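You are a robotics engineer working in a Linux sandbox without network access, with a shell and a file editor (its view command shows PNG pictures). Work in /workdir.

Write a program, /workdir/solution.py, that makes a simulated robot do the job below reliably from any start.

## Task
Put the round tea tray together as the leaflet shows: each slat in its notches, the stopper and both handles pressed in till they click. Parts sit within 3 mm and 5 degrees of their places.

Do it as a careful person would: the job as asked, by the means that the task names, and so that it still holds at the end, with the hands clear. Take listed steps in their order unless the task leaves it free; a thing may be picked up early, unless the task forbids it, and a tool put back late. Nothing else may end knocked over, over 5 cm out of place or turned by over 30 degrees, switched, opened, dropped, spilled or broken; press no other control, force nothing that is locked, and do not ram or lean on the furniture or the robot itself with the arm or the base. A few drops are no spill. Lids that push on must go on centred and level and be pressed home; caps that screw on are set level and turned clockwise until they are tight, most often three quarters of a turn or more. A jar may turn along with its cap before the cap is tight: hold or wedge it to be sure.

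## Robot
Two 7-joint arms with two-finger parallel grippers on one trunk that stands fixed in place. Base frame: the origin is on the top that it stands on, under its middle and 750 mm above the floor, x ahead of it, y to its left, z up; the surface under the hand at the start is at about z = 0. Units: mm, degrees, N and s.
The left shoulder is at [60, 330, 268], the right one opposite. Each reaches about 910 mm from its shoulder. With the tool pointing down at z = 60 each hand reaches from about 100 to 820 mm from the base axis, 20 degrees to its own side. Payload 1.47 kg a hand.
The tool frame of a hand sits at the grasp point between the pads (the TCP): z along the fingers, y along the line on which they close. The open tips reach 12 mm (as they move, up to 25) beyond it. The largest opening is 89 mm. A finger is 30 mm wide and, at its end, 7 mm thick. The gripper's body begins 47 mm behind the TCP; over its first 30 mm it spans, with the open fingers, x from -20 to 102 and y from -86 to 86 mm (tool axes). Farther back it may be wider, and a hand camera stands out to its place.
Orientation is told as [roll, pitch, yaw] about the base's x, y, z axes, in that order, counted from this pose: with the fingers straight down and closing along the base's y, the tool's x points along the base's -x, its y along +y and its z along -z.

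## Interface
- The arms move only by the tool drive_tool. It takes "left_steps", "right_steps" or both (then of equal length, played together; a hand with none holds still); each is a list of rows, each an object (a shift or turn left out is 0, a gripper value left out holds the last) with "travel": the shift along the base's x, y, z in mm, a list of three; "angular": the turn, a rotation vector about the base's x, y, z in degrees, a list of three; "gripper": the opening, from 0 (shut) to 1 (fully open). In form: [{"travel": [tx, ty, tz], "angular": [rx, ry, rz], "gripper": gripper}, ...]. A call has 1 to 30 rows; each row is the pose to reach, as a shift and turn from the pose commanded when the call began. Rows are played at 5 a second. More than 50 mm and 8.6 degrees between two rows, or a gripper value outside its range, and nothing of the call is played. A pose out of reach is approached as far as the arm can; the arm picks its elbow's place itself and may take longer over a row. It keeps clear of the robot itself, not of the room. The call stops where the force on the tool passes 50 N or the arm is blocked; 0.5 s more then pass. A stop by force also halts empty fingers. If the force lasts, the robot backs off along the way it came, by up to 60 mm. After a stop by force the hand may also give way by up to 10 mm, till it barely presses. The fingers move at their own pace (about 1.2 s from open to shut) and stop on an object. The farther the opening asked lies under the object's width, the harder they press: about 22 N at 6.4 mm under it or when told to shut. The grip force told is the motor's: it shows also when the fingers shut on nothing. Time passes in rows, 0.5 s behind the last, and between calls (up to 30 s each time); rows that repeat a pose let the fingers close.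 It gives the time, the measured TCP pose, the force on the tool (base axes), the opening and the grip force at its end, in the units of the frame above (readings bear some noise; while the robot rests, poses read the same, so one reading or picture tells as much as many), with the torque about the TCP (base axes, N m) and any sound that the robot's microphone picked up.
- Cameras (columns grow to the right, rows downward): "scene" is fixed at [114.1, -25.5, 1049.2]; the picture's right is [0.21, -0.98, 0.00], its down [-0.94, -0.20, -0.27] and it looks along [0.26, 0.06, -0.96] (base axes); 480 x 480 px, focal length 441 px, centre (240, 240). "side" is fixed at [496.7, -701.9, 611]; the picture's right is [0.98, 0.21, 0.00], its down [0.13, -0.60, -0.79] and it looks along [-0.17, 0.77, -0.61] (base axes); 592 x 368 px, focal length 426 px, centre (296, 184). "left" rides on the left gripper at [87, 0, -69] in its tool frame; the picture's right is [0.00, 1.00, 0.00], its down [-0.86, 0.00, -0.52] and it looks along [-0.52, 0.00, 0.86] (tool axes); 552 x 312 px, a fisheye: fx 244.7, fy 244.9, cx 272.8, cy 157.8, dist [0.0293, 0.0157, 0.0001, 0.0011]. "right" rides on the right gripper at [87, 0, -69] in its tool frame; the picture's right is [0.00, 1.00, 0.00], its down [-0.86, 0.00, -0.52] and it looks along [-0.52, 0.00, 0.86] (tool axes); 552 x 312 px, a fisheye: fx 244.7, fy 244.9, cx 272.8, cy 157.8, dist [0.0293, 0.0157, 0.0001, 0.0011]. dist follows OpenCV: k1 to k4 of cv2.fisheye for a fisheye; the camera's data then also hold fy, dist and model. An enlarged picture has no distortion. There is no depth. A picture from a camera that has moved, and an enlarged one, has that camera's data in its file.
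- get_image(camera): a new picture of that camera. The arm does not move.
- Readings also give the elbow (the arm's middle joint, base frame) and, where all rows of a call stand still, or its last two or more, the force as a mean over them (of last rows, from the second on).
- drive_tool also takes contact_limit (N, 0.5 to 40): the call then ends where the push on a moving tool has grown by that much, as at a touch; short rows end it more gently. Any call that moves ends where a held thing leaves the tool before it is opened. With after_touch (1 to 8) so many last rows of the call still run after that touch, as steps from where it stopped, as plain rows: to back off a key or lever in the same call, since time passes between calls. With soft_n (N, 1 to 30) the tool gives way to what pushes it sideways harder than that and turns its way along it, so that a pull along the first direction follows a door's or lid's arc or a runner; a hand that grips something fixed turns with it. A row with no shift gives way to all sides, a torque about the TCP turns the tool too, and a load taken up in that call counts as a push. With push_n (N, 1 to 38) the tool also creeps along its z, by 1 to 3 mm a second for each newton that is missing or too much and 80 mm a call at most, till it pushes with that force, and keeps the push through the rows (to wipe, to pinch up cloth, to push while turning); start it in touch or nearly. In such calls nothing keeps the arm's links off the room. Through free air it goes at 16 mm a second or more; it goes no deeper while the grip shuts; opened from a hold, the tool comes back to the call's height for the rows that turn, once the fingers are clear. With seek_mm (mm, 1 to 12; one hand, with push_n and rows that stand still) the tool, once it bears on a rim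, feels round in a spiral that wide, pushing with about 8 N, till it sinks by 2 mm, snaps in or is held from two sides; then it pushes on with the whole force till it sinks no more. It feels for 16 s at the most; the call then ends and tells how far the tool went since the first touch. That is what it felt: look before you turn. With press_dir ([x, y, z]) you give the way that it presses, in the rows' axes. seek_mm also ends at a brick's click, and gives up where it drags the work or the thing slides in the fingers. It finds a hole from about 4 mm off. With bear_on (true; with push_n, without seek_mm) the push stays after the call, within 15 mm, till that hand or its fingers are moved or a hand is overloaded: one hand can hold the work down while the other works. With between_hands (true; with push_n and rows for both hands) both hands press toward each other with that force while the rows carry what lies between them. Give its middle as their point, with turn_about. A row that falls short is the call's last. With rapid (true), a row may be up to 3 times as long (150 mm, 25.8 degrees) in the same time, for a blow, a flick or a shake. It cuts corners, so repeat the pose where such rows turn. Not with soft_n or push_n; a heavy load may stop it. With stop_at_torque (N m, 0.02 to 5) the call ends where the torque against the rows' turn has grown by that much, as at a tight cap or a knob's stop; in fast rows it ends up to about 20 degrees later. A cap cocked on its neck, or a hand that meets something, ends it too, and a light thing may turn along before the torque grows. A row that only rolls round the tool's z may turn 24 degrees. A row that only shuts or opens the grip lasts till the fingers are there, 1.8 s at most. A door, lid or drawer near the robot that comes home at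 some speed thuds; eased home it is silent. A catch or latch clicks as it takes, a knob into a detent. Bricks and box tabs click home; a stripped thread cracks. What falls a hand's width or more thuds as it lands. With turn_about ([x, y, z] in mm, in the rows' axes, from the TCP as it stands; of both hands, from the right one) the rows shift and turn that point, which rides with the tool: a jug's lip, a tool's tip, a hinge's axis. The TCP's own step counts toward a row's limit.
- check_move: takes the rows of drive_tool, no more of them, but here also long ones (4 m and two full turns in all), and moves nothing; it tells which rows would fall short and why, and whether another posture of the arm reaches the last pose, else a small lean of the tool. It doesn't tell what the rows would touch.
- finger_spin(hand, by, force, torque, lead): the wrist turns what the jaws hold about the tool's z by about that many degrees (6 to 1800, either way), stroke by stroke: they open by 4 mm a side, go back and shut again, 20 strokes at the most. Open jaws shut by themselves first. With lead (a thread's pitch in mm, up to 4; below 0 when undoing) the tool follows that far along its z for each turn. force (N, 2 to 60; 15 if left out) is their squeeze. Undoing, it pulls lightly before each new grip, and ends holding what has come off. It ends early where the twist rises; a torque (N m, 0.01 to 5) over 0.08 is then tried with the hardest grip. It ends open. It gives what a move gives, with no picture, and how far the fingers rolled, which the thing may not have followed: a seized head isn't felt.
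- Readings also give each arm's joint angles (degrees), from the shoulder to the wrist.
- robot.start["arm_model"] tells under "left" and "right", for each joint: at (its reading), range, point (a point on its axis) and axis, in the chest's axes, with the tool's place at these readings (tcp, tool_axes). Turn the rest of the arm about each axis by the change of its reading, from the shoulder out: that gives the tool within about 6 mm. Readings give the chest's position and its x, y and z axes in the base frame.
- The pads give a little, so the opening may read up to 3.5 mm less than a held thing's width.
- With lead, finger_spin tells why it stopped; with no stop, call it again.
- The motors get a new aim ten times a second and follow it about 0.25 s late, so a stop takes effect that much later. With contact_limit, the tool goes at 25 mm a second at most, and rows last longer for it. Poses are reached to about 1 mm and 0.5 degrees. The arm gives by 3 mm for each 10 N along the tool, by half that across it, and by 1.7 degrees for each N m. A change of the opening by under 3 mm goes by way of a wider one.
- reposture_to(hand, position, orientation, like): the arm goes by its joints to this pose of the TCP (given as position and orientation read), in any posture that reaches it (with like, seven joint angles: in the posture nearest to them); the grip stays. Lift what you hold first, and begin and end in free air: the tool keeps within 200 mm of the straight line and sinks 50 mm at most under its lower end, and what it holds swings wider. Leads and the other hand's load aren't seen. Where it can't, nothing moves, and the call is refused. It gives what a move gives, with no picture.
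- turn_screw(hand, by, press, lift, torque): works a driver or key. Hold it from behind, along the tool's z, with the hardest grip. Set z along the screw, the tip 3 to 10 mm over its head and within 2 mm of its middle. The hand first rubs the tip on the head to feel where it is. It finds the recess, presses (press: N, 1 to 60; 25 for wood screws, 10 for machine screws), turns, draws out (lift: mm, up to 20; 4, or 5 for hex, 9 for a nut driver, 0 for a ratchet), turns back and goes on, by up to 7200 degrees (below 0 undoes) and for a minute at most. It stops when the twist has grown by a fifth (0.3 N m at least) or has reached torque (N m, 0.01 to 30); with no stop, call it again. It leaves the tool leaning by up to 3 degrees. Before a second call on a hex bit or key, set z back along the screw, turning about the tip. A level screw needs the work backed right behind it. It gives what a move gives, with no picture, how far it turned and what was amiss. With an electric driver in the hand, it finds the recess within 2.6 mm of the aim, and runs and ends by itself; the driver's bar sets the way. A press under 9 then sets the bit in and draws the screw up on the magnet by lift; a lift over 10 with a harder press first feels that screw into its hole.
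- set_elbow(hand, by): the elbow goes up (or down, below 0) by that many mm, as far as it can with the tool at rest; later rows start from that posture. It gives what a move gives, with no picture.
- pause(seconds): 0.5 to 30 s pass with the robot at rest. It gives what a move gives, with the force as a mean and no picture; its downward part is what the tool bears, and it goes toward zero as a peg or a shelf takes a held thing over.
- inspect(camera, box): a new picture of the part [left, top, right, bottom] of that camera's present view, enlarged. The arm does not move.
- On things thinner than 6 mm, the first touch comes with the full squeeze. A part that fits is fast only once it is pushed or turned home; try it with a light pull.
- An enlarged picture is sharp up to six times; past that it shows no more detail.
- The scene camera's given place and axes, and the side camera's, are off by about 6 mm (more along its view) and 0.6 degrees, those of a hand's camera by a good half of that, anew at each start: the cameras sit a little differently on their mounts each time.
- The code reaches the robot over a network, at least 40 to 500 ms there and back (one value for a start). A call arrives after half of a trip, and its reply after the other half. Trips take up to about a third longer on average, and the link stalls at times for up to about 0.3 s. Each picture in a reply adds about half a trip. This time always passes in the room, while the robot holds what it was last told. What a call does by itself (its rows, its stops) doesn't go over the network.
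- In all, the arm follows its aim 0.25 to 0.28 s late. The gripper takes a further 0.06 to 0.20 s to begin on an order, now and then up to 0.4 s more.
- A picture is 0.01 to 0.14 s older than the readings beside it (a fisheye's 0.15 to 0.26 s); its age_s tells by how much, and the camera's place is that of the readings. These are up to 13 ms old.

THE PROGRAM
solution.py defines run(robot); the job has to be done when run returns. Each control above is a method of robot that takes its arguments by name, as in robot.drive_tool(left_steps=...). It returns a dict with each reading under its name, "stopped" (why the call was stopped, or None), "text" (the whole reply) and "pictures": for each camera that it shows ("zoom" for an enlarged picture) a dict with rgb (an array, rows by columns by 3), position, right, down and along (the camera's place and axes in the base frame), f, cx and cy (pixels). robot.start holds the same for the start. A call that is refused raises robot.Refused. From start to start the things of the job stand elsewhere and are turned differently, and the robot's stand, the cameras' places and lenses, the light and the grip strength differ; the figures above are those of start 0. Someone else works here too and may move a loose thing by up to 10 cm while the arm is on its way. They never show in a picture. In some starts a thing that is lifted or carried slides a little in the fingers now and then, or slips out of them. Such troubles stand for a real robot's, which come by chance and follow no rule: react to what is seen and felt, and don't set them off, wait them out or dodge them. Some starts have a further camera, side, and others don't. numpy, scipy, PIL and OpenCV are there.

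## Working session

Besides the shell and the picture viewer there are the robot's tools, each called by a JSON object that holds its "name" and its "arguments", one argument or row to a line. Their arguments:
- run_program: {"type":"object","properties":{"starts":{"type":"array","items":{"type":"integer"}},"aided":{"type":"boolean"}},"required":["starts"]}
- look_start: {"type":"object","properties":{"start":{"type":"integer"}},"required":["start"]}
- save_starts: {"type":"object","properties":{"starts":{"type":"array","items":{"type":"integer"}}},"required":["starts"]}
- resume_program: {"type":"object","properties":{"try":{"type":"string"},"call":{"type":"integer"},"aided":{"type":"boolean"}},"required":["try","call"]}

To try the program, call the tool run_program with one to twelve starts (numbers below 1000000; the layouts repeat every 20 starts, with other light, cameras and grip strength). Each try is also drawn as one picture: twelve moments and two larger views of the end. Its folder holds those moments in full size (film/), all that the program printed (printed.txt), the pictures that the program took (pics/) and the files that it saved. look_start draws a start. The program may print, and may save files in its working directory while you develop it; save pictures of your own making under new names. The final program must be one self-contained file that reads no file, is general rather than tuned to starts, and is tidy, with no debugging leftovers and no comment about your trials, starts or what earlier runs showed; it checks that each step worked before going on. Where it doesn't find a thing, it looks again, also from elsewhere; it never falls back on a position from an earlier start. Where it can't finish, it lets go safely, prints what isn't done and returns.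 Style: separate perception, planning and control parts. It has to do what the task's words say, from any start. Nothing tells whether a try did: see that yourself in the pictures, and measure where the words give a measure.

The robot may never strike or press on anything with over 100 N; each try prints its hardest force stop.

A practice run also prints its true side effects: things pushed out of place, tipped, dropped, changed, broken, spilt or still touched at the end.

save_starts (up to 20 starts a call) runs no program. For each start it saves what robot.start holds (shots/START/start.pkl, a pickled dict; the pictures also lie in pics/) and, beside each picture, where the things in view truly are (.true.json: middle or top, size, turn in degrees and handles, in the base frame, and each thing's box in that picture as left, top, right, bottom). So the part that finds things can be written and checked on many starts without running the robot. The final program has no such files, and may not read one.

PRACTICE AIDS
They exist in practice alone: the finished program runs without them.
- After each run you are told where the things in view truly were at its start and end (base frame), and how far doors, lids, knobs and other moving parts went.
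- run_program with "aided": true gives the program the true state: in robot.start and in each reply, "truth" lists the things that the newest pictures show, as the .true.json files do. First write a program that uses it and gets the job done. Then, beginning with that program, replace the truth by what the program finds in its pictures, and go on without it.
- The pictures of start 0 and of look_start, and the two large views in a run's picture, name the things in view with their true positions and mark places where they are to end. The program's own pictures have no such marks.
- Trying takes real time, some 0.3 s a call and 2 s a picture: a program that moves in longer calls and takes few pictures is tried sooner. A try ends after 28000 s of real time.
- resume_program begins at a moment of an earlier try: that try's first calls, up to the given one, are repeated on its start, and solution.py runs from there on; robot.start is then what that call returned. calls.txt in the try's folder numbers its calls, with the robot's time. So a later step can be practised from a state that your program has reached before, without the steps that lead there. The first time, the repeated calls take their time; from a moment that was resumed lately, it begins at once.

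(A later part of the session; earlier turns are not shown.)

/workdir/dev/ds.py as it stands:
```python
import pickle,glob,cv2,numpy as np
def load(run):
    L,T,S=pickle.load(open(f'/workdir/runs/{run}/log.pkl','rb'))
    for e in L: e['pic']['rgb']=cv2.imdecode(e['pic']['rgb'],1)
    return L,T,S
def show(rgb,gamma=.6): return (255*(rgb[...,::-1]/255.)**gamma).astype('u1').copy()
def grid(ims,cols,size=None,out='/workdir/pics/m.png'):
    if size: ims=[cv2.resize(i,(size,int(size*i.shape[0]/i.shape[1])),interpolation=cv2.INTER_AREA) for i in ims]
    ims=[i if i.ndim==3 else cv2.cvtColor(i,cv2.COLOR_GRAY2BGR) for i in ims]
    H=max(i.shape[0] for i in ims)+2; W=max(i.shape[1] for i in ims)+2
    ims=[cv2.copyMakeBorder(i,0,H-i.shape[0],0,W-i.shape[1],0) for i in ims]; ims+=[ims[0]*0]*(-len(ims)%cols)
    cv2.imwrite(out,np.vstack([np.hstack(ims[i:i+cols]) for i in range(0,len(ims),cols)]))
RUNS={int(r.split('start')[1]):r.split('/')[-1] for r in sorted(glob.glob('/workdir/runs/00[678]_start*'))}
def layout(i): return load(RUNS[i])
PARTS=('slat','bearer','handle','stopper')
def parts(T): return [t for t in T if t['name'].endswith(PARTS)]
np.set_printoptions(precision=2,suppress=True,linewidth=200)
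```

```bash
cd /workdir && cat dev/hooks.py; cat lg.sh; cat dev/env.py; cat dev/t_plan.py; ls dev runs runs/009_start10 | head -100
```

```text
import time, pickle, traceback, os
_T0=time.time(); _LOG=open('log.txt','w'); _N=[0]; _VIEWS=[]; _CALLS=[0]
np.set_printoptions(precision=2,suppress=True,linewidth=200)
def log(*a): print(*a,file=_LOG,flush=True)
def _pose(T): return f"{T[:3,3].round(1)} yaw {heading(T[:,0]):.1f} pitch {np.degrees(np.arcsin(T[2,0])):.1f} roll {np.degrees(np.arctan2(T[2,1],T[2,2])):.1f}"
_call=Link.call
def _logged(self,name,**k):
    try: r=_call(self,name,**k)
    except Setback as e: log('   REFUSED',name,e); raise
    _CALLS[0]+=1
    s=k.get('hand') or k.get('camera') or ('left' if 'left_steps' in k else 'right'); R=self.readings
    opts={a:b for a,b in k.items() if a not in('left_steps','right_steps','hand','position','orientation','like','camera','press_dir')}
    rows=k.get(s+'_steps'); extra={a:b for a,b in r.items() if not a.startswith(('left_','right_','chest')) and a not in('pictures','text','truth','clock','stopped')}
    log(f"  #{_CALLS[0]} t={R['clock']:.0f} {name[:5]} {s[0]}",(len(rows),np.round(rows[-1].get('travel',()),1),rows[0].get('gripper','')) if rows else '',opts or '',*(('->',R[s+'_position'],'F',R[s+'_wrist_force'],'o',R[s+'_opening'],'g',R[s+'_gripper_force']) if name!='inspect' else ()),r.get('stopped') or '',extra or '')
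    if 'push_n' in k or r.get('stopped'): log('      TEXT',' | '.join(l for l in r['text'].split('\n') if not l.startswith(('left_','right_','chest','clock')))[:500])
    return r
Link.call=_logged
_vinit=View.__init__
def _vi(self,picture,T,hand,shields):
    _vinit(self,picture,T,hand,shields); self.rgb=picture['rgb']; self.n=_CALLS[0]
    self.raw=dict(f=picture['f'],cx=picture['cx'],cy=picture['cy'],rgb=cv2.imencode('.png',picture['rgb'])[1])
    os.makedirs('v',exist_ok=True)
    pickle.dump((self.raw,T,hand.side,hand.camera_error,[(s.limits,s.T) for s in shields],hand.T,hand.held and (hand.held.shape.name,hand.held.T,hand.held.width)),open(f'v/{self.n}.pkl','wb'))
View.__init__=_vi
def _fitlog(name):
    f=globals()[name]
    def g(*a,**k):
        t=time.process_time(); r=f(*a,**k)
        views=[v for x in list(a)+list(k.values()) if isinstance(x,list) for v in x if isinstance(v,View)]
        for x in (r if isinstance(r,list) else [r]):
            log(f' {name}',[v.n for v in views],*((x.shape.name if x.shape else '',_pose(x.T),'s %.2f l %.0f'%(x.support,x.length)) if isinstance(x,Fit) else (x if x is None else _pose(x),)),'%.1fs'%(time.process_time()-t))
            if isinstance(x,Fit) and name!='spot_parts': pickle.dump((name,[v.n for v in views],x.shape and x.shape.name,x.T),_FITS); _FITS.flush()
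        return r
    globals()[name]=g
_FITS=open('fits.pkl','wb')
for _n in('measure_tub','measure_part','measure_held','spot_parts','spot_tub'): _fitlog(_n)
_fit_part=fit_part
def fit_part(*a,**k):
    r=_fit_part(*a,**k)
    caller=traceback.extract_stack(limit=2)[0].name
    if caller not in('<genexpr>','best_fit','measure_held','<listcomp>'):
        log(' fit in',caller,[v.n for v in a[2]],r.shape.name,_pose(r.T),'s %.2f l %.0f'%(r.support,r.length),'from',_pose(a[1])); pickle.dump((caller,[v.n for v in a[2]],r.shape.name,r.T),_FITS); _FITS.flush()
    return r
def _wrap(cls,name):
    f=getattr(cls,name)
    def g(self,*a,**k):
        d=[x.side if isinstance(x,Hand) else x.shape.name+str(x.T[:3,3].round(1)) if isinstance(x,(Place,Fit)) else f'T {_pose(x.T)} grip {x.grip and (x.grip.width,x.grip.cost,x.grip.T[:3,3].round(1))}' if isinstance(x,Reach) else _pose(x) if isinstance(x,np.ndarray) and x.shape==(4,4) else '' for x in a]
        log(f'== {name}',*d,f'[real {time.time()-_T0:.0f} cpu {time.process_time():.0f}]')
        if name=='fill': pickle.dump(dict(bench={a:b for a,b in vars(self.bench).items() if a in('tall','margin','tub','side')},loose=[(x.shape.name,x.T,x.support) for x in self.bench.loose],fitted=[T for T in self.bench.fitted.values()],cam=[h.camera_error for h in self.hands]),open(f'state_{_CALLS[0]}.pkl','wb'))
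        try: r=f(self,*a,**k)
        except Setback as e: log('   SETBACK',name,type(e).__name__,e); raise
        if name=='examine': log('   held',_pose(a[0].held.T),a[0].held.width,'opening',a[0].opening)
        return r
    setattr(cls,name,g)
for _n in('prepare','calibrate','find_tub','find_part','pick','grasp','examine','pass_over','line_up','insert','confirm','recover','fill','press','put_down','review','survey'):
    if hasattr(Fitter,_n): _wrap(Fitter,_n)
_run=run
def run(robot):
    try: _run(robot)
    except Exception: log(traceback.format_exc()); print(traceback.format_exc()[-600:])
    print('calls',_CALLS[0],'real %.0f cpu %.0f'%(time.time()-_T0,time.process_time()))
#!/bin/bash
# usage: lg.sh run from-line to-line
sed -n "${2:-1},${3:-\$}p" /workdir/runs/$1/log.txt | grep -v "repos\|inspe" | sed -E 's/\{"(left|right) joints allow[^]]*\],? ?//; s/ ?(left|right) joints allow[^]]*\]//; s/array\(\[\], dtype=float64\), //; s/array//g; s/; the commanded pose.*//; s/the force on the tool changed by as much as was asked/TOUCH/; s/\{.contact_limit.: /lim/; s/ +/ /g; s/(0\.[0-9]{3})[0-9]+/\1/' | grep -v "^ TEXT *$" | cut -c1-200
import sys,time; sys.path.insert(0,'/workdir/dev')
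from ds import *
for f in ['00_head','10_geometry','20_shapes','30_perception','40_planning','45_bench']: exec(compile(open(f'/workdir/src/{f}.py').read(),f,'exec'))
cv2.setNumThreads(1)
class FakeHand:
    def __init__(s,side): s.side=side; s.camera_error=np.zeros(6)
def toolT(r,s): return pose(r[s+'_position'],Rotation.from_euler('xyz',r[s+'_orientation'],degrees=True).as_matrix()@TOOL_DOWN)
def mkview(e,H,mode='mix',S=None):
    p=e['pic']; s=e['side']; C=pose(p['position'],frame_from(x=p['right'],z=p['along'])); Tt=toolT(e['read'],s)
    if mode=='tcp': C=Tt@CAMERA_MOUNT
    if mode=='mix': C=blend(C,Tt@CAMERA_MOUNT,.5)
    if mode=='fk': C=Arm(s,S).tool(np.array(e['read'][s+'_joint angles']))[0]@CAMERA_MOUNT
    v=View(p,C,H[s],[gripper_boxes(e['read'][s+'_opening']).at(Tt)]); v.rgb=p['rgb']; v.e=e; return v
def shift_of(T):
    return np.array([t for t in T if t['name']=='electric kettle'][0]['centre'][:2])-(511,-140)
def hands(): return {s:FakeHand(s) for s in('left','right')}
import os
def calibrated(i,cache=True):
    L,T,S=layout(i); H=hands(); fn=f'/workdir/dev/cal_{i}.pkl'
    if cache and os.path.exists(fn): e,tub=pickle.load(open(fn,'rb'))
    else:
        T0=spot_tub([mkview(e,H) for e in L if e['tag']=='survey' and e['k']==0]); e={}
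        for s in H:
            f=measure_tub(T0,[mkview(e,H) for e in L if e['tag']=='tub' and e['side']==s],rough=True,calibrate=True); e[s]=f.mount; tub=f.T
            print(i,s,round(f.support,2),f.T[:2,3]-shift_of(T)-(302,0),end=' ')
        print(); pickle.dump((e,tub),open(fn,'wb'))
    for s in H: H[s].camera_error=e[s]
    return L,T,S,H,tub
def shape_of(name):
    return {'red drain stopper':STOPPER,'notched bearer':BEARER,'brass handle':HANDLE}.get(name) or [s for s in SLATS if s.name==name][0]
def overlay(v,fits,size=None,crop=True):
    im=show(v.rgb); U=[]
    for f,c in zip(fits,[(0,0,255),(255,255,0),(0,255,0)]*9):
        px=silhouette(f.T,v,v.T,f.shape)[1]; U.append(px)
        for u in px: cv2.circle(im,tuple(int(round(x*8)) for x in u),5,c,-1,cv2.LINE_AA,3)
    return im
def describe(f):
    T=f.T; return f"{T[:3,3].round(1)} yaw {heading(T[:,0]):.1f} tilt {angle_between(T[:3,2],Z):.1f} s {f.support:.2f} l {f.length:.0f}"
from env import *
WANT=[p.shape for p in leaflet()]
def scene(i):
    fn=f'/workdir/dev/scene_{i}.pkl'
    L,T,S,H,tub=calibrated(i)
    arms=[Arm(s,S) for s in('right','left')]; b=Bench(arms,[np.array(S[s+'_joint angles']) for s in('right','left')]); b.tub=tub
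    if not os.path.exists(f'/tmp/tallc_{i}.pkl'):
        V=[mkview(e,H) for e in L if e['tag']=='survey']; pickle.dump([tall_points(V[k:k+3]) for k in range(0,len(V),3)],open(f'/tmp/tallc_{i}.pkl','wb'))
    b.take_in(np.vstack(pickle.load(open(f'/tmp/tallc_{i}.pkl','rb'))),4)
    if os.path.exists(fn): F=[Fit(t,1,0,shape_of(n)) for n,t in pickle.load(open(fn,'rb'))]
    else:
        V=[mkview(e,H) for e in L if e['tag']=='survey' and e['k']==0]
        b.loose=R=spot_parts(V,WANT,b.may_hold_parts); F=[]; print('found',len(R))
        for r in R:
            t=min(parts(T),key=lambda t:np.linalg.norm(r.T[:3,3]-t['centre']))
            V=[mkview(e,H) for e in L if e['tag']=='part' and e['truth']['centre']==t['centre']][:2]
            f=measure_part(r,V,b.covers(r))
            tilt=f and angle_between(f.T[:3,2],Z); tt=t['tilt']
            if f and f.shape.kind=='slat': tilt=min(tilt,180-tilt); tt=min(tt,180-tt)
            if f is None or f.shape is not shape_of(t['name']) or np.abs(f.T[:3,3]-t['centre']).max()>2 or abs(tilt-tt)>8: print('   ODD',t['name'],t['centre'],t['tilt'],len(V),f and (f.shape.name,describe(f)))
            F.append((t['name'],(f or r).T))
        pickle.dump(F,open(fn,'wb')); F=[Fit(t,1,0,shape_of(n)) for n,t in F]
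    b.loose=F; b.bound(); return b,arms
if __name__=='__main__':
  for i in map(int,sys.argv[1:]):
    b,arms=scene(i); out=[]; T0=time.time()
    for place in leaflet():
        f=next((f for f in b.loose if f.shape is place.shape),None)
        if f is None: out.append('MISSING'); continue
        t0=time.time(); P=Planner(b)
        order=sorted(arms,key=lambda a:np.linalg.norm(a.shoulder-f.T[:3,3])); r=None
        for a,o in (order,order[::-1]):
            r=next(P.pickings(a,o,f,place),None)
            if r: break
        if r is None: out.append(f'NONE({f.shape.name} {f.T[:3,3].round()})')
        else:
            s=('' if a is order[0] else 'far')+'%.1f'%r.grip.cost
            if not P.fitting(a,place,inv(r.grip.T),r.grip.width):
                g,t=next(P.passings(a,o,place,inv(r.grip.T),r.grip.width)); s+=f'>{t.grip.cost:.1f}@{g.T[2,3]:.0f}'
            out.append(s+(f'[{time.time()-t0:.0f}s]' if time.time()-t0>4 else ''))
        b.loose.remove(f); b.fitted[place]=place.T
    print(i,'fence',round(b.fixed.fence[1]),*out,'%.0fs'%(time.time()-T0),flush=True)
dev:
a1.py
ba0.py
cal0.pkl
cal_0.pkl
cal_1.pkl
cal_10.pkl
cal_11.pkl
cal_12.pkl
cal_13.pkl
cal_14.pkl
cal_15.pkl
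cal_16.pkl
cal_17.pkl
cal_18.pkl
cal_19.pkl
cal_2.pkl
cal_3.pkl
cal_4.pkl
cal_5.pkl
cal_6.pkl
cal_7.pkl
cal_8.pkl
cal_9.pkl
ds.py
env.py
gather.py
hooks.py
kin0.py
meas.py
ortho0.py
scene_0.pkl
scene_1.pkl
scene_10.pkl
scene_11.pkl
scene_12.pkl
scene_13.pkl
scene_14.pkl
scene_15.pkl
scene_16.pkl
scene_17.pkl
scene_18.pkl
scene_19.pkl
scene_2.pkl
scene_3.pkl
scene_4.pkl
scene_5.pkl
scene_6.pkl
scene_7.pkl
scene_8.pkl
scene_9.pkl
t_cal.py
t_col.py
t_det.py
t_det0.py
t_det1.py
t_fit.py
t_one.py
t_plan.py
t_tall.py
t_tub.py
t_why.py
xlib.py

runs:
002_start0
003_start0
004_start0
005_start0
005_start20
005_start40
006_start0
006_start9
007_start1
007_start10
007_start11
007_start2
007_start3
007_start4
007_start5
007_start6
007_start7
007_start8
008_start12
008_start13
008_start14
008_start15
008_start16
008_start17
008_start18
008_start19
009_start10
009_start3

runs/009_start10:
calls.txt
film
film.png
fits.pkl
log.txt
```

```bash
cd /workdir && grep -n "== fill" runs/009_start10/log.txt; ./lg.sh 009_start10 60 260
```

```text
81:== fill stopper[ 0.   0.  13.8]  [real 179 cpu 41]
123:== fill bearer[ 0.  26.  20.8]  [real 302 cpu 48]
159:== fill bearer[  0.  -26.   20.8]  [real 380 cpu 52]
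196:== fill longest dark slat[ 0.   0.  33.8]  [real 443 cpu 55]
235:== fill long pale slat[23.   0.  33.8]  [real 495 cpu 58]
275:== fill long pale slat[-23.    0.   33.8]  [real 580 cpu 61]
317:== fill short dark slat[46.   0.  33.8]  [real 669 cpu 64]
355:== fill short dark slat[-46.    0.   33.8]  [real 731 cpu 67]
393:== fill short pale slat[69.   0.  33.8]  [real 801 cpu 69]
 measure_tub [53, 55, 57, 59, 61] [302. -0. 0.] yaw 0.1 pitch -0.0 roll -0.0 s 0.80 l 794 0.4s
 spot_parts [4, 10, 16, 23, 29, 35] long pale slat [296. 284.9 19.6] yaw 0.1 pitch 0.6 roll 4.1 s 0.94 l 532 18.3s
 spot_parts [4, 10, 16, 23, 29, 35] longest dark slat [296.3 226.5 20.4] yaw 0.1 pitch -0.2 roll 0.0 s 0.91 l 551 18.3s
 spot_parts [4, 10, 16, 23, 29, 35] short dark slat [296.5 197.1 19.3] yaw 0.4 pitch 1.2 roll -2.6 s 0.88 l 545 18.3s
 spot_parts [4, 10, 16, 23, 29, 35] long pale slat [297.1 168.5 20.7] yaw 0.3 pitch 0.2 roll -5.2 s 0.87 l 558 18.3s
 spot_parts [4, 10, 16, 23, 29, 35] bearer [ 308.2 -200.3 21.4] yaw 3.7 pitch 0.8 roll 2.2 s 0.78 l 816 18.3s
 spot_parts [4, 10, 16, 23, 29, 35] bearer [ 306. -164.9 21.2] yaw 3.8 pitch 0.2 roll 4.7 s 0.77 l 810 18.3s
 spot_parts [4, 10, 16, 23, 29, 35] short dark slat [326. 381.6 14.9] yaw 0.3 pitch -1.2 roll -1.4 s 0.71 l 487 18.3s
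 spot_parts [4, 10, 16, 23, 29, 35] short pale slat [547.5 228.2 5.8] yaw 73.2 pitch 1.1 roll -0.6 s 0.90 l 438 18.3s
 spot_parts [4, 10, 16, 23, 29, 35] short pale slat [469.4 318.4 10.1] yaw 37.8 pitch -10.1 roll 0.5 s 0.85 l 424 18.3s
 spot_parts [4, 10, 16, 23, 29, 35] stopper [ 198.5 -305.9 9.4] yaw 1.0 pitch 9.4 roll 0.1 s 0.82 l 76 18.3s
 spot_parts [4, 10, 16, 23, 29, 35] handle [ 519. -293.5 19.4] yaw 23.4 pitch 0.3 roll -0.7 s 0.81 l 283 18.3s
 spot_parts [4, 10, 16, 23, 29, 35] handle [ 321.8 -258.2 28.8] yaw 168.8 pitch 3.0 roll 0.9 s 0.76 l 256 18.3s
== fill stopper[ 0. 0. 13.8] [real 179 cpu 41]
== find_part [real 179 cpu 41]
 measure_part [64, 66] stopper [ 196.8 -306.3 10.4] yaw 57.1 pitch 0.4 roll -2.2 s 0.75 l 72 1.1s
== pick stopper[ 196.8 -306.3 10.4] stopper[ 0. 0. 13.8] [real 215 cpu 44]
 #67 t=118 drive r (2, 0.258) -> [229.7, -324.3, 87.0] F [0.3, 0.5, -0.9] o 22.7 g 0.0 }
== grasp right T [ 197.4 -306. 39.1] yaw 176.7 pitch 27.9 roll -179.2 grip (14, 2.25, ([ 0.8, -1.4, 28.7])) stopper[ 196.8 -306.3 10.4] [real 230 cpu 47]
 fit in grasp [69] stopper [ 196. -306.7 10.5] yaw 56.4 pitch 9.5 roll -11.5 s 0.95 l 67 from [ 196.8 -306.3 10.4] yaw 57.1 pitch 0.4 roll -2.2
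 fit in grasp [64, 66, 69] stopper [ 196.8 -306.4 10.4] yaw 54.9 pitch 1.0 roll -2.8 s 0.80 l 68 from [ 196.8 -306.3 10.4] yaw 57.1 pitch 0.4 roll -2.2
 #70 t=126 drive r (6, ([-22.1, 0.6, -42.3]), '') lim5} -> [203.4, -306.0, 52.2] F [-0.9, 0.5, 0.6] o 22.7 g 0.0 }
 #71 t=129 drive r (11, ([ -6. , -0.1, -13.1]), '') lim3} -> [196.9, -306.3, 38.0] F [1.0, -0.7, 0.1] o 22.7 g 0.1 }
 #72 t=130 drive r (2, 0.0) -> [197.0, -306.3, 38.0] F [-0.3, -0.2, 0.3] o 14.0 g 28.1 }
 #73 t=134 drive r (10, ([ 0. , 0. , 64.8]), '') lim8} -> [197.4, -306.7, 102.0] F [-0.1, 0.1, -0.6] o 14.0 g 27.4 }
== line_up right stopper[ 0. 0. 13.8] [real 246 cpu 47]
== examine right [real 265 cpu 48]
 measure_held [76] stopper [301.6 0.4 75.8] yaw -119.8 pitch -1.9 roll 3.7 s 0.69 l 34 0.0s
 held [-12.1 -0. 23.3] yaw 117.6 pitch -12.6 roll 157.5 14 opening 14.0
 measure_tub [76] [301.9 -0.3 0.3] yaw -0.1 pitch -0.0 roll 0.0 s 0.74 l 768 0.0s
== insert right stopper[ 0. 0. 13.8] [302.8 -0.2 40.2] yaw 0.0 pitch 25.6 roll -179.9 [real 265 cpu 48]
 #77 t=143 drive r (2, ([ 2.3, -0.6, 0. ]), '') -> [304.0, 0.5, 102.9] F [-0.9, 0.0, 0.3] o 14.0 g 27.5 }
 #78 t=146 drive r (10, ([ -1.2, -0.7, -51.7]), '') lim4} -> [302.8, -2.1, 51.1] F [-0.8, -0.3, -0.2] o 14.0 g 28.1 }
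 #79 t=149 drive r (14, ([ -0. , 1.9, -12.4]), '') lim5} -> [302.6, 0.0, 42.2] F [1.9, -0.8, -1.7] o 14.0 g 27.7 stopped in row 12 (right hand): TOUCH
 TEXT | heard: snap | stopped in row 12 (right hand): TOUCH
 #80 t=152 drive r (12, '') {'push_n': 25} -> [302.4, -0.1, 41.1] F [0.3, -9.5, 23.2] o 14.0 g 27.9 }
 #81 t=153 drive r (2, ([0. , 0. , 0.5]), '') -> [302.4, 0.0, 41.1] F [-0.5, -10.1, 23.2] o 14.0 g 28.1 }
 #82 t=155 drive r (2, 0.258) -> [302.3, -0.1, 41.1] F [0.4, 0.8, 0.1] o 23.0 g 0.0 }
 #83 t=156 drive r (6, ([-10.9, 0.1, 22.5]), '') lim5} -> [299.7, 1.1, 39.2] F [0.7, 0.4, 0.6] o 23.0 g 0.0 stopped in row 3 (right hand): TOUCH
 TEXT | stopped in row 3 (right hand): TOUCH
 #84 t=157 drive r (3, ([ 0., 0., 35.]), '') -> [299.9, 0.7, 73.1] F [-0.1, 0.1, 0.0] o 23.0 g 0.0 }
== confirm right stopper[ 0. 0. 13.8] [real 299 cpu 48]
 fit in confirm [85] stopper [301.8 -0.1 17.2] yaw -2.9 pitch -0.1 roll -0.8 s 0.85 l 68 from [302. -0.2 14. ] yaw -0.0 pitch -0.0 roll 0.0
== fill bearer[ 0. 26. 20.8] [real 302 cpu 48]
== find_part [real 302 cpu 48]
 measure_part [87, 89] bearer [ 306.8 -200.8 19.9] yaw 3.8 pitch 0.1 roll -0.2 s 0.77 l 519 1.2s
== pick bearer[ 306.8 -200.8 19.9] bearer[ 0. 26. 20.8] [real 315 cpu 50]
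 #90 t=166 drive r (2, 0.191) -> [323.3, -210.0, 156.1] F [0.4, 0.6, 1.0] o 16.8 g 0.1 }
== grasp right T [ 306.7 -200.8 42.5] yaw 3.8 pitch 0.1 roll 179.8 grip (8, 0.0, ([ 0. , 0. , 22.6])) bearer[ 306.8 -200.8 19.9] [real 322 cpu 51]
 fit in grasp [92] bearer [ 305.7 -201.1 20.2] yaw 3.8 pitch 4.2 roll -0.1 s 0.73 l 628 from [ 306.8 -200.8 19.9] yaw 3.8 pitch 0.1 roll -0.2
 fit in grasp [87, 89, 92] bearer [ 306.6 -200.9 19.8] yaw 3.8 pitch 0.3 roll -0.2 s 0.69 l 547 from [ 306.8 -200.8 19.9] yaw 3.8 pitch 0.1 roll -0.2
 #93 t=171 drive r (5, ([ -0.4, 0.1, -32.1]), '') lim5} -> [306.6, -201.8, 57.7] F [0.1, -0.5, -0.4] o 16.8 g 0.0 }
 #94 t=174 drive r (12, ([ -0.1, 1. , -15.3]), '') lim3} -> [305.8, -200.4, 42.3] F [-0.2, 0.0, 0.4] o 16.8 g 0.1 }
 #95 t=175 drive r (2, 0.0) -> [305.8, -200.4, 42.4] F [0.5, -0.1, -0.1] o 7.9 g 28.3 }
 #96 t=178 drive r (9, ([ 0. , 0. , 56.3]), '') lim8} -> [305.7, -200.3, 98.6] F [0.2, 0.6, -0.4] o 7.9 g 28.3 }
== line_up right bearer[ 0. 26. 20.8] [real 343 cpu 51]
== examine right [real 350 cpu 51]
 measure_held [98] bearer [302.1 26.3 75.6] yaw -0.3 pitch 1.7 roll -0.2 s 0.72 l 323 0.1s
 held [ 1.2 -0.2 23. ] yaw 0.5 pitch -1.8 roll 179.6 8 opening 7.9
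 measure_tub [98] [301.7 -0.5 0.2] yaw -0.1 pitch -0.0 roll 0.0 s 0.55 l 642 0.0s
== insert right bearer[ 0. 26. 20.8] [301.3 25.3 44.1] yaw 0.5 pitch -1.8 roll -179.6 [real 350 cpu 52]
 #99 t=182 drive r (2, ([ 0.4, -0.7, 0. ]), '') -> [301.1, 24.3, 98.4] F [-0.1, -0.5, -0.3] o 7.9 g 28.0 }
 #100 t=184 drive r (8, ([ 0.2, 1. , -37.3]), '') lim4} -> [302.0, 26.3, 60.9] F [-0.4, 1.0, 0.3] o 7.9 g 28.0 }
 #101 t=189 drive r (20, ([ -0.7, -1. , -18.3]), '') lim5} -> [301.4, 25.7, 44.1] F [-0.2, -0.8, 4.1] o 7.9 g 28.6 }
 #102 t=190 drive r (2, ([0. , 0. , 0.5]), '') -> [301.3, 25.7, 44.0] F [0.1, -1.3, 4.1] o 7.9 g 27.8 }
 #103 t=192 drive r (2, 0.191) -> [300.8, 25.2, 43.2] F [0.7, 0.4, 0.8] o 16.9 g 0.1 }
 #104 t=193 drive r (6, ([ 0.9, -0.3, 25. ]), '') lim5} -> [302.1, 24.8, 67.8] F [1.0, 0.5, 0.5] o 16.9 g 0.1 }
 #105 t=195 drive r (3, ([ 0., 0., 35.]), '') -> [301.7, 24.3, 103.0] F [-0.1, -0.1, 0.5] o 16.9 g 0.1 }
== confirm right bearer[ 0. 26. 20.8] [real 378 cpu 52]
 fit in confirm [106] bearer [300.8 25.4 19.2] yaw -0.2 pitch -2.8 roll -2.3 s 0.61 l 858 from [301.8 25.7 21. ] yaw -0.0 pitch -0.0 roll 0.0
== fill bearer[ 0. -26. 20.8] [real 380 cpu 52]
== find_part [real 380 cpu 52]
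 measure_part [108, 110] bearer [ 304.1 -164.6 19.2] yaw 3.9 pitch 0.1 roll 0.1 s 0.72 l 580 1.1s
== pick bearer[ 304.1 -164.6 19.2] bearer[ 0. -26. 20.8] [real 392 cpu 54]
 #111 t=203 drive r (2, 0.191) -> [322.2, -172.7, 156.0] F [0.5, 0.3, -0.5] o 16.9 g 0.0 }
== grasp right T [ 304.1 -164.6 41.8] yaw 3.9 pitch 0.1 roll -179.9 grip (8, 0.0, ([ 0. , 0. , 22.6])) bearer[ 304.1 -164.6 19.2] [real 398 cpu 54]
 fit in grasp [113] bearer [ 302.4 -165.3 19.5] yaw 3.7 pitch 4.2 roll -0.3 s 0.77 l 719 from [ 304.1 -164.6 19.2] yaw 3.9 pitch 0.1 roll 0.1
 fit in grasp [108, 110, 113] bearer [ 303.7 -164.8 18.9] yaw 3.9 pitch -0.0 roll 0.2 s 0.67 l 600 from [ 304.1 -164.6 19.2] yaw 3.9 pitch 0.1 roll 0.1
 #114 t=207 drive r (5, ([ -0.7, -0.6, -33.2]), '') lim5} -> [304.2, -166.6, 57.0] F [0.3, 0.8, 0.2] o 16.9 g 0.0 }
 #115 t=210 drive r (12, ([ -0.5, 1.8, -15.5]), '') lim3} -> [303.1, -164.4, 40.2] F [1.1, -0.4, 0.6] o 16.9 g 0.1 }
 #116 t=212 drive r (2, 0.0) -> [303.2, -164.4, 40.3] F [1.1, 0.1, 0.6] o 7.7 g 27.9 }
 #117 t=215 drive r (9, ([ 0. , 0. , 56.9]), '') lim8} -> [302.2, -164.1, 96.8] F [1.1, 0.4, -0.3] o 7.7 g 27.7 }
== line_up right bearer[ 0. -26. 20.8] [real 416 cpu 55]
== examine right [real 422 cpu 55]
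 measure_held [119] bearer [301.8 -27.9 78.6] yaw -0.4 pitch 1.6 roll -0.6 s 0.62 l 307 0.1s
 held [ 0.3 0. 18.7] yaw 0.3 pitch -1.7 roll 179.4 8 opening 7.7
 measure_tub [119] [301.5 -0.3 0.3] yaw -0.1 pitch -0.0 roll -0.0 s 0.71 l 564 0.0s
== insert right bearer[ 0. -26. 20.8] [301.9 -26.5 39.7] yaw 0.2 pitch -1.7 roll -179.4 [real 422 cpu 55]
 #120 t=220 drive r (2, ([0.3, 1.4, 0. ]), '') -> [301.2, -24.5, 97.4] F [0.3, 0.8, -0.8] o 7.7 g 28.3 }
 #121 t=222 drive r (8, ([ 0.7, -2. , -40.7]), '') lim4} -> [301.9, -25.9, 56.2] F [-0.3, 0.5, -0.6] o 7.7 g 27.8 }
 #122 t=226 drive r (19, ([ -0. , -0.6, -18. ]), '') lim5} -> [302.4, -27.0, 41.9] F [-0.5, 0.2, -0.1] o 7.7 g 28.3 stopped in row 18 (right hand): TOUCH
 TEXT | stopped in row 18 (right hand): TOUCH
 #123 t=227 drive r (2, ([0. , 0. , 0.5]), '') -> [302.6, -26.9, 43.1] F [-0.4, 4.5, -1.4] o 7.7 g 27.4 }
 #124 t=229 drive r (2, 0.191) -> [303.2, -28.2, 43.4] F [-0.9, 0.6, -0.6] o 17.2 g 0.2 }
 #125 t=231 drive r (6, ([ 0.8, -0.3, 25. ]), '') lim5} -> [304.0, -27.2, 68.8] F [-1.1, 0.0, 0.0] o 17.2 g 0.1 }
 #126 t=232 drive r (3, ([ 0., 0., 35.]), '') -> [305.2, -29.6, 103.0] F [0.1, 0.2, 0.3] o 17.2 g 0.0 }
== confirm right bearer[ 0. -26. 20.8] [real 441 cpu 55]
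 fit in confirm [127] bearer [302.2 -26.1 18.4] yaw -0.3 pitch -3.1 roll 1.0 s 0.62 l 787 from [301.6 -26.3 21. ] yaw -0.1 pitch -0.0 roll -0.0
== fill longest dark slat[ 0. 0. 33.8] [real 443 cpu 55]
== find_part [real 443 cpu 55]
 measure_part [131, 133] longest dark slat [296. 226.3 20. ] yaw 0.1 pitch 0.2 roll 0.4 s 0.77 l 591 0.3s
== pick longest dark slat[296. 226.3 20. ] longest dark slat[ 0. 0. 33.8] [real 454 cpu 56]
 #134 t=242 drive l (2, 0.247) -> [298.8, 206.8, 158.6] F [0.2, -0.5, 0.3] o 21.3 g 0.0 }
== grasp left T [295.9 226.1 44.7] yaw 0.1 pitch 0.2 roll -179.6 grip (13, 0.0, ([ 0. , 0. , 24.7])) longest dark slat[296. 226.3 20. ] [real 459 cpu 57]
 fit in grasp [136] longest dark slat [296.6 226.8 20.2] yaw 0.2 pitch 0.3 roll 0.4 s 0.86 l 473 from [296. 226.3 20. ] yaw 0.1 pitch 0.2 roll 0.4
 fit in grasp [131, 133, 136] longest dark slat [296.2 226.5 19.8] yaw 0.2 pitch 0.0 roll 0.1 s 0.79 l 555 from [296. 226.3 20. ] yaw 0.1 pitch 0.2 roll 0.4
 #137 t=248 drive l (5, ([ 0.4, 0.2, -31.1]), '') lim5} -> [297.9, 225.8, 58.6] F [0.2, -0.7, -0.2] o 21.3 g 0.1 }
 #138 t=251 drive l (11, ([ -1.8, 0.5, -14. ]), '') lim3} -> [294.3, 226.8, 45.0] F [-0.2, -0.2, -0.2] o 21.3 g 0.1 }
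 #139 t=252 drive l (2, 0.0) -> [295.3, 226.1, 45.0] F [0.2, -0.4, 0.7] o 13.0 g 27.6 }
 #140 t=255 drive l (8, ([ 0. , 0. , 51.3]), '') lim8} -> [294.2, 225.7, 95.6] F [0.3, -0.7, -0.3] o 13.0 g 27.8 }
== line_up left longest dark slat[ 0. 0. 33.8] [real 470 cpu 57]
== examine left [real 476 cpu 57]
 measure_held [142] longest dark slat [301.1 -0.9 69.8] yaw -90.5 pitch 0.4 roll -0.5 s 0.81 l 239 0.0s
 measure_held [142] longest dark slat [301.1 -1.2 68.3] yaw -90.4 pitch -4.9 roll 89.9 s 0.51 l 267 0.0s
 held [ 0.9 -0. 26.4] yaw 0.1 pitch -0.3 roll 179.6 13 opening 13.0
 measure_tub [142] [301.8 0.2 0.3] yaw -0.1 pitch -0.0 roll 0.0 s 0.85 l 315 0.0s
== insert left longest dark slat[ 0. 0. 33.8] [301.3 0.7 60.4] yaw -90.0 pitch -0.3 roll -179.6 [real 477 cpu 58]
 #143 t=259 drive l (2, ([0.2, 0.7, 0. ]), '') -> [302.1, 1.2, 96.3] F [-0.4, -0.1, -0.4] o 13.0 g 27.2 }
 #144 t=261 drive l (6, ([ -0.8, -0.5, -24.9]), '') lim4} -> [301.0, 0.6, 71.6] F [0.2, 0.3, -0.4] o 13.0 g 28.1 }
 #145 t=265 drive l (14, ([ 0.3, 0.1, -12.7]), '') lim5} -> [301.8, 0.9, 59.8] F [-0.4, 0.5, 1.1] o 13.0 g 27.8 }
 #146 t=266 drive l (2, ([0. , 0. , 0.5]), '') -> [301.4, 1.2, 59.8] F [0.3, -1.4, 1.7] o 13.0 g 28.2 }
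 #147 t=267 drive l (2, 0.187) -> [301.1, 1.4, 59.1] F [-1.0, -0.1, -0.8] o 17.0 g 0.1 }
 #148 t=269 drive l (6, ([-0. , -0.1, 25. ]), '') lim5} -> [301.4, -0.3, 84.4] F [-0.6, -0.2, 0.3] o 17.3 g 0.1 }
 #149 t=270 drive l (3, ([ 0., 0., 35.]), '') -> [301.6, -0.1, 118.8] F [0.3, 0.3, 0.5] o 17.3 g 0.1 }
== confirm left longest dark slat[ 0. 0. 33.8] [real 493 cpu 58]
 fit in confirm [150] longest dark slat [300.6 0.9 32.7] yaw 89.7 pitch 1.6 roll 0.0 s 0.77 l 528 from [301.5 -0. 34. ] yaw 89.9 pitch 0.0 roll 0.0
== fill long pale slat[23. 0. 33.8] [real 495 cpu 58]
== find_part [real 495 cpu 58]
 measure_part [152, 154] long pale slat [296. 284.9 19.5] yaw 0.1 pitch 0.0 roll 1.4 s 0.86 l 528 0.8s
== pick long pale slat[296. 284.9 19.5] long pale slat[23. 0. 33.8] [real 504 cpu 59]
 #155 t=278 drive l (2, 0.247) -> [302.4, 267.6, 155.4] F [0.1, -0.1, 0.3] o 21.7 g 0.1 }
== grasp left T [311. 284.4 44.3] yaw 0.1 pitch 0.0 roll -178.6 grip (13, 0.562, ([15. , 0. , 24.7])) long pale slat[296. 284.9 19.5] [real 508 cpu 60]
 fit in grasp [157] long pale slat [296.6 284.4 20. ] yaw 0.3 pitch 0.4 roll 1.9 s 0.85 l 467 from [296. 284.9 19.5] yaw 0.1 pitch 0.0 roll 1.4
 fit in grasp [152, 154, 157] long pale slat [296.1 284.8 19.3] yaw 0.2 pitch -0.1 roll 1.8 s 0.87 l 498 from [296. 284.9 19.5] yaw 0.1 pitch 0.0 roll 1.4
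 #158 t=282 drive l (5, ([ -0.1, 0.7, -31.3]), '') lim5} -> [309.8, 284.8, 59.1] F [0.6, 1.0, -0.8] o 21.7 g 0.0 }
 #159 t=285 drive l (12, ([ 1.3, -0.5, -15.1]), '') lim3} -> [313.0, 284.3, 42.9] F [-0.7, 0.6, -0.2] o 21.7 g 0.0 }
 #160 t=287 drive l (2, 0.0) -> [313.0, 284.3, 42.9] F [0.5, -1.2, 0.5] o 13.2 g 28.2 }
 #161 t=290 drive l (8, ([ 0. , 0. , 51.6]), '') lim8} -> [311.8, 282.5, 93.3] F [-0.1, 0.1, 0.0] o 13.2 g 28.0 }
== line_up left long pale slat[23. 0. 33.8] [real 522 cpu 60]
== examine left [real 527 cpu 60]
 measure_held [163] long pale slat [324.7 -1.4 71. ] yaw -90.0 pitch 2.6 roll -0.3 s 0.73 l 220 0.0s
 measure_held [163] long pale slat [324.8 -0.8 69.4] yaw -90.1 pitch -3.4 roll 90.0 s 0.41 l 229 0.0s
 held [-15.8 0.1 23.2] yaw -0.1 pitch -2.3 roll 179.7 13 opening 13.2
 measure_tub [163] [300.9 -0. 0.2] yaw 0.0 pitch -0.0 roll 0.0 s 0.75 l 399 0.0s
```

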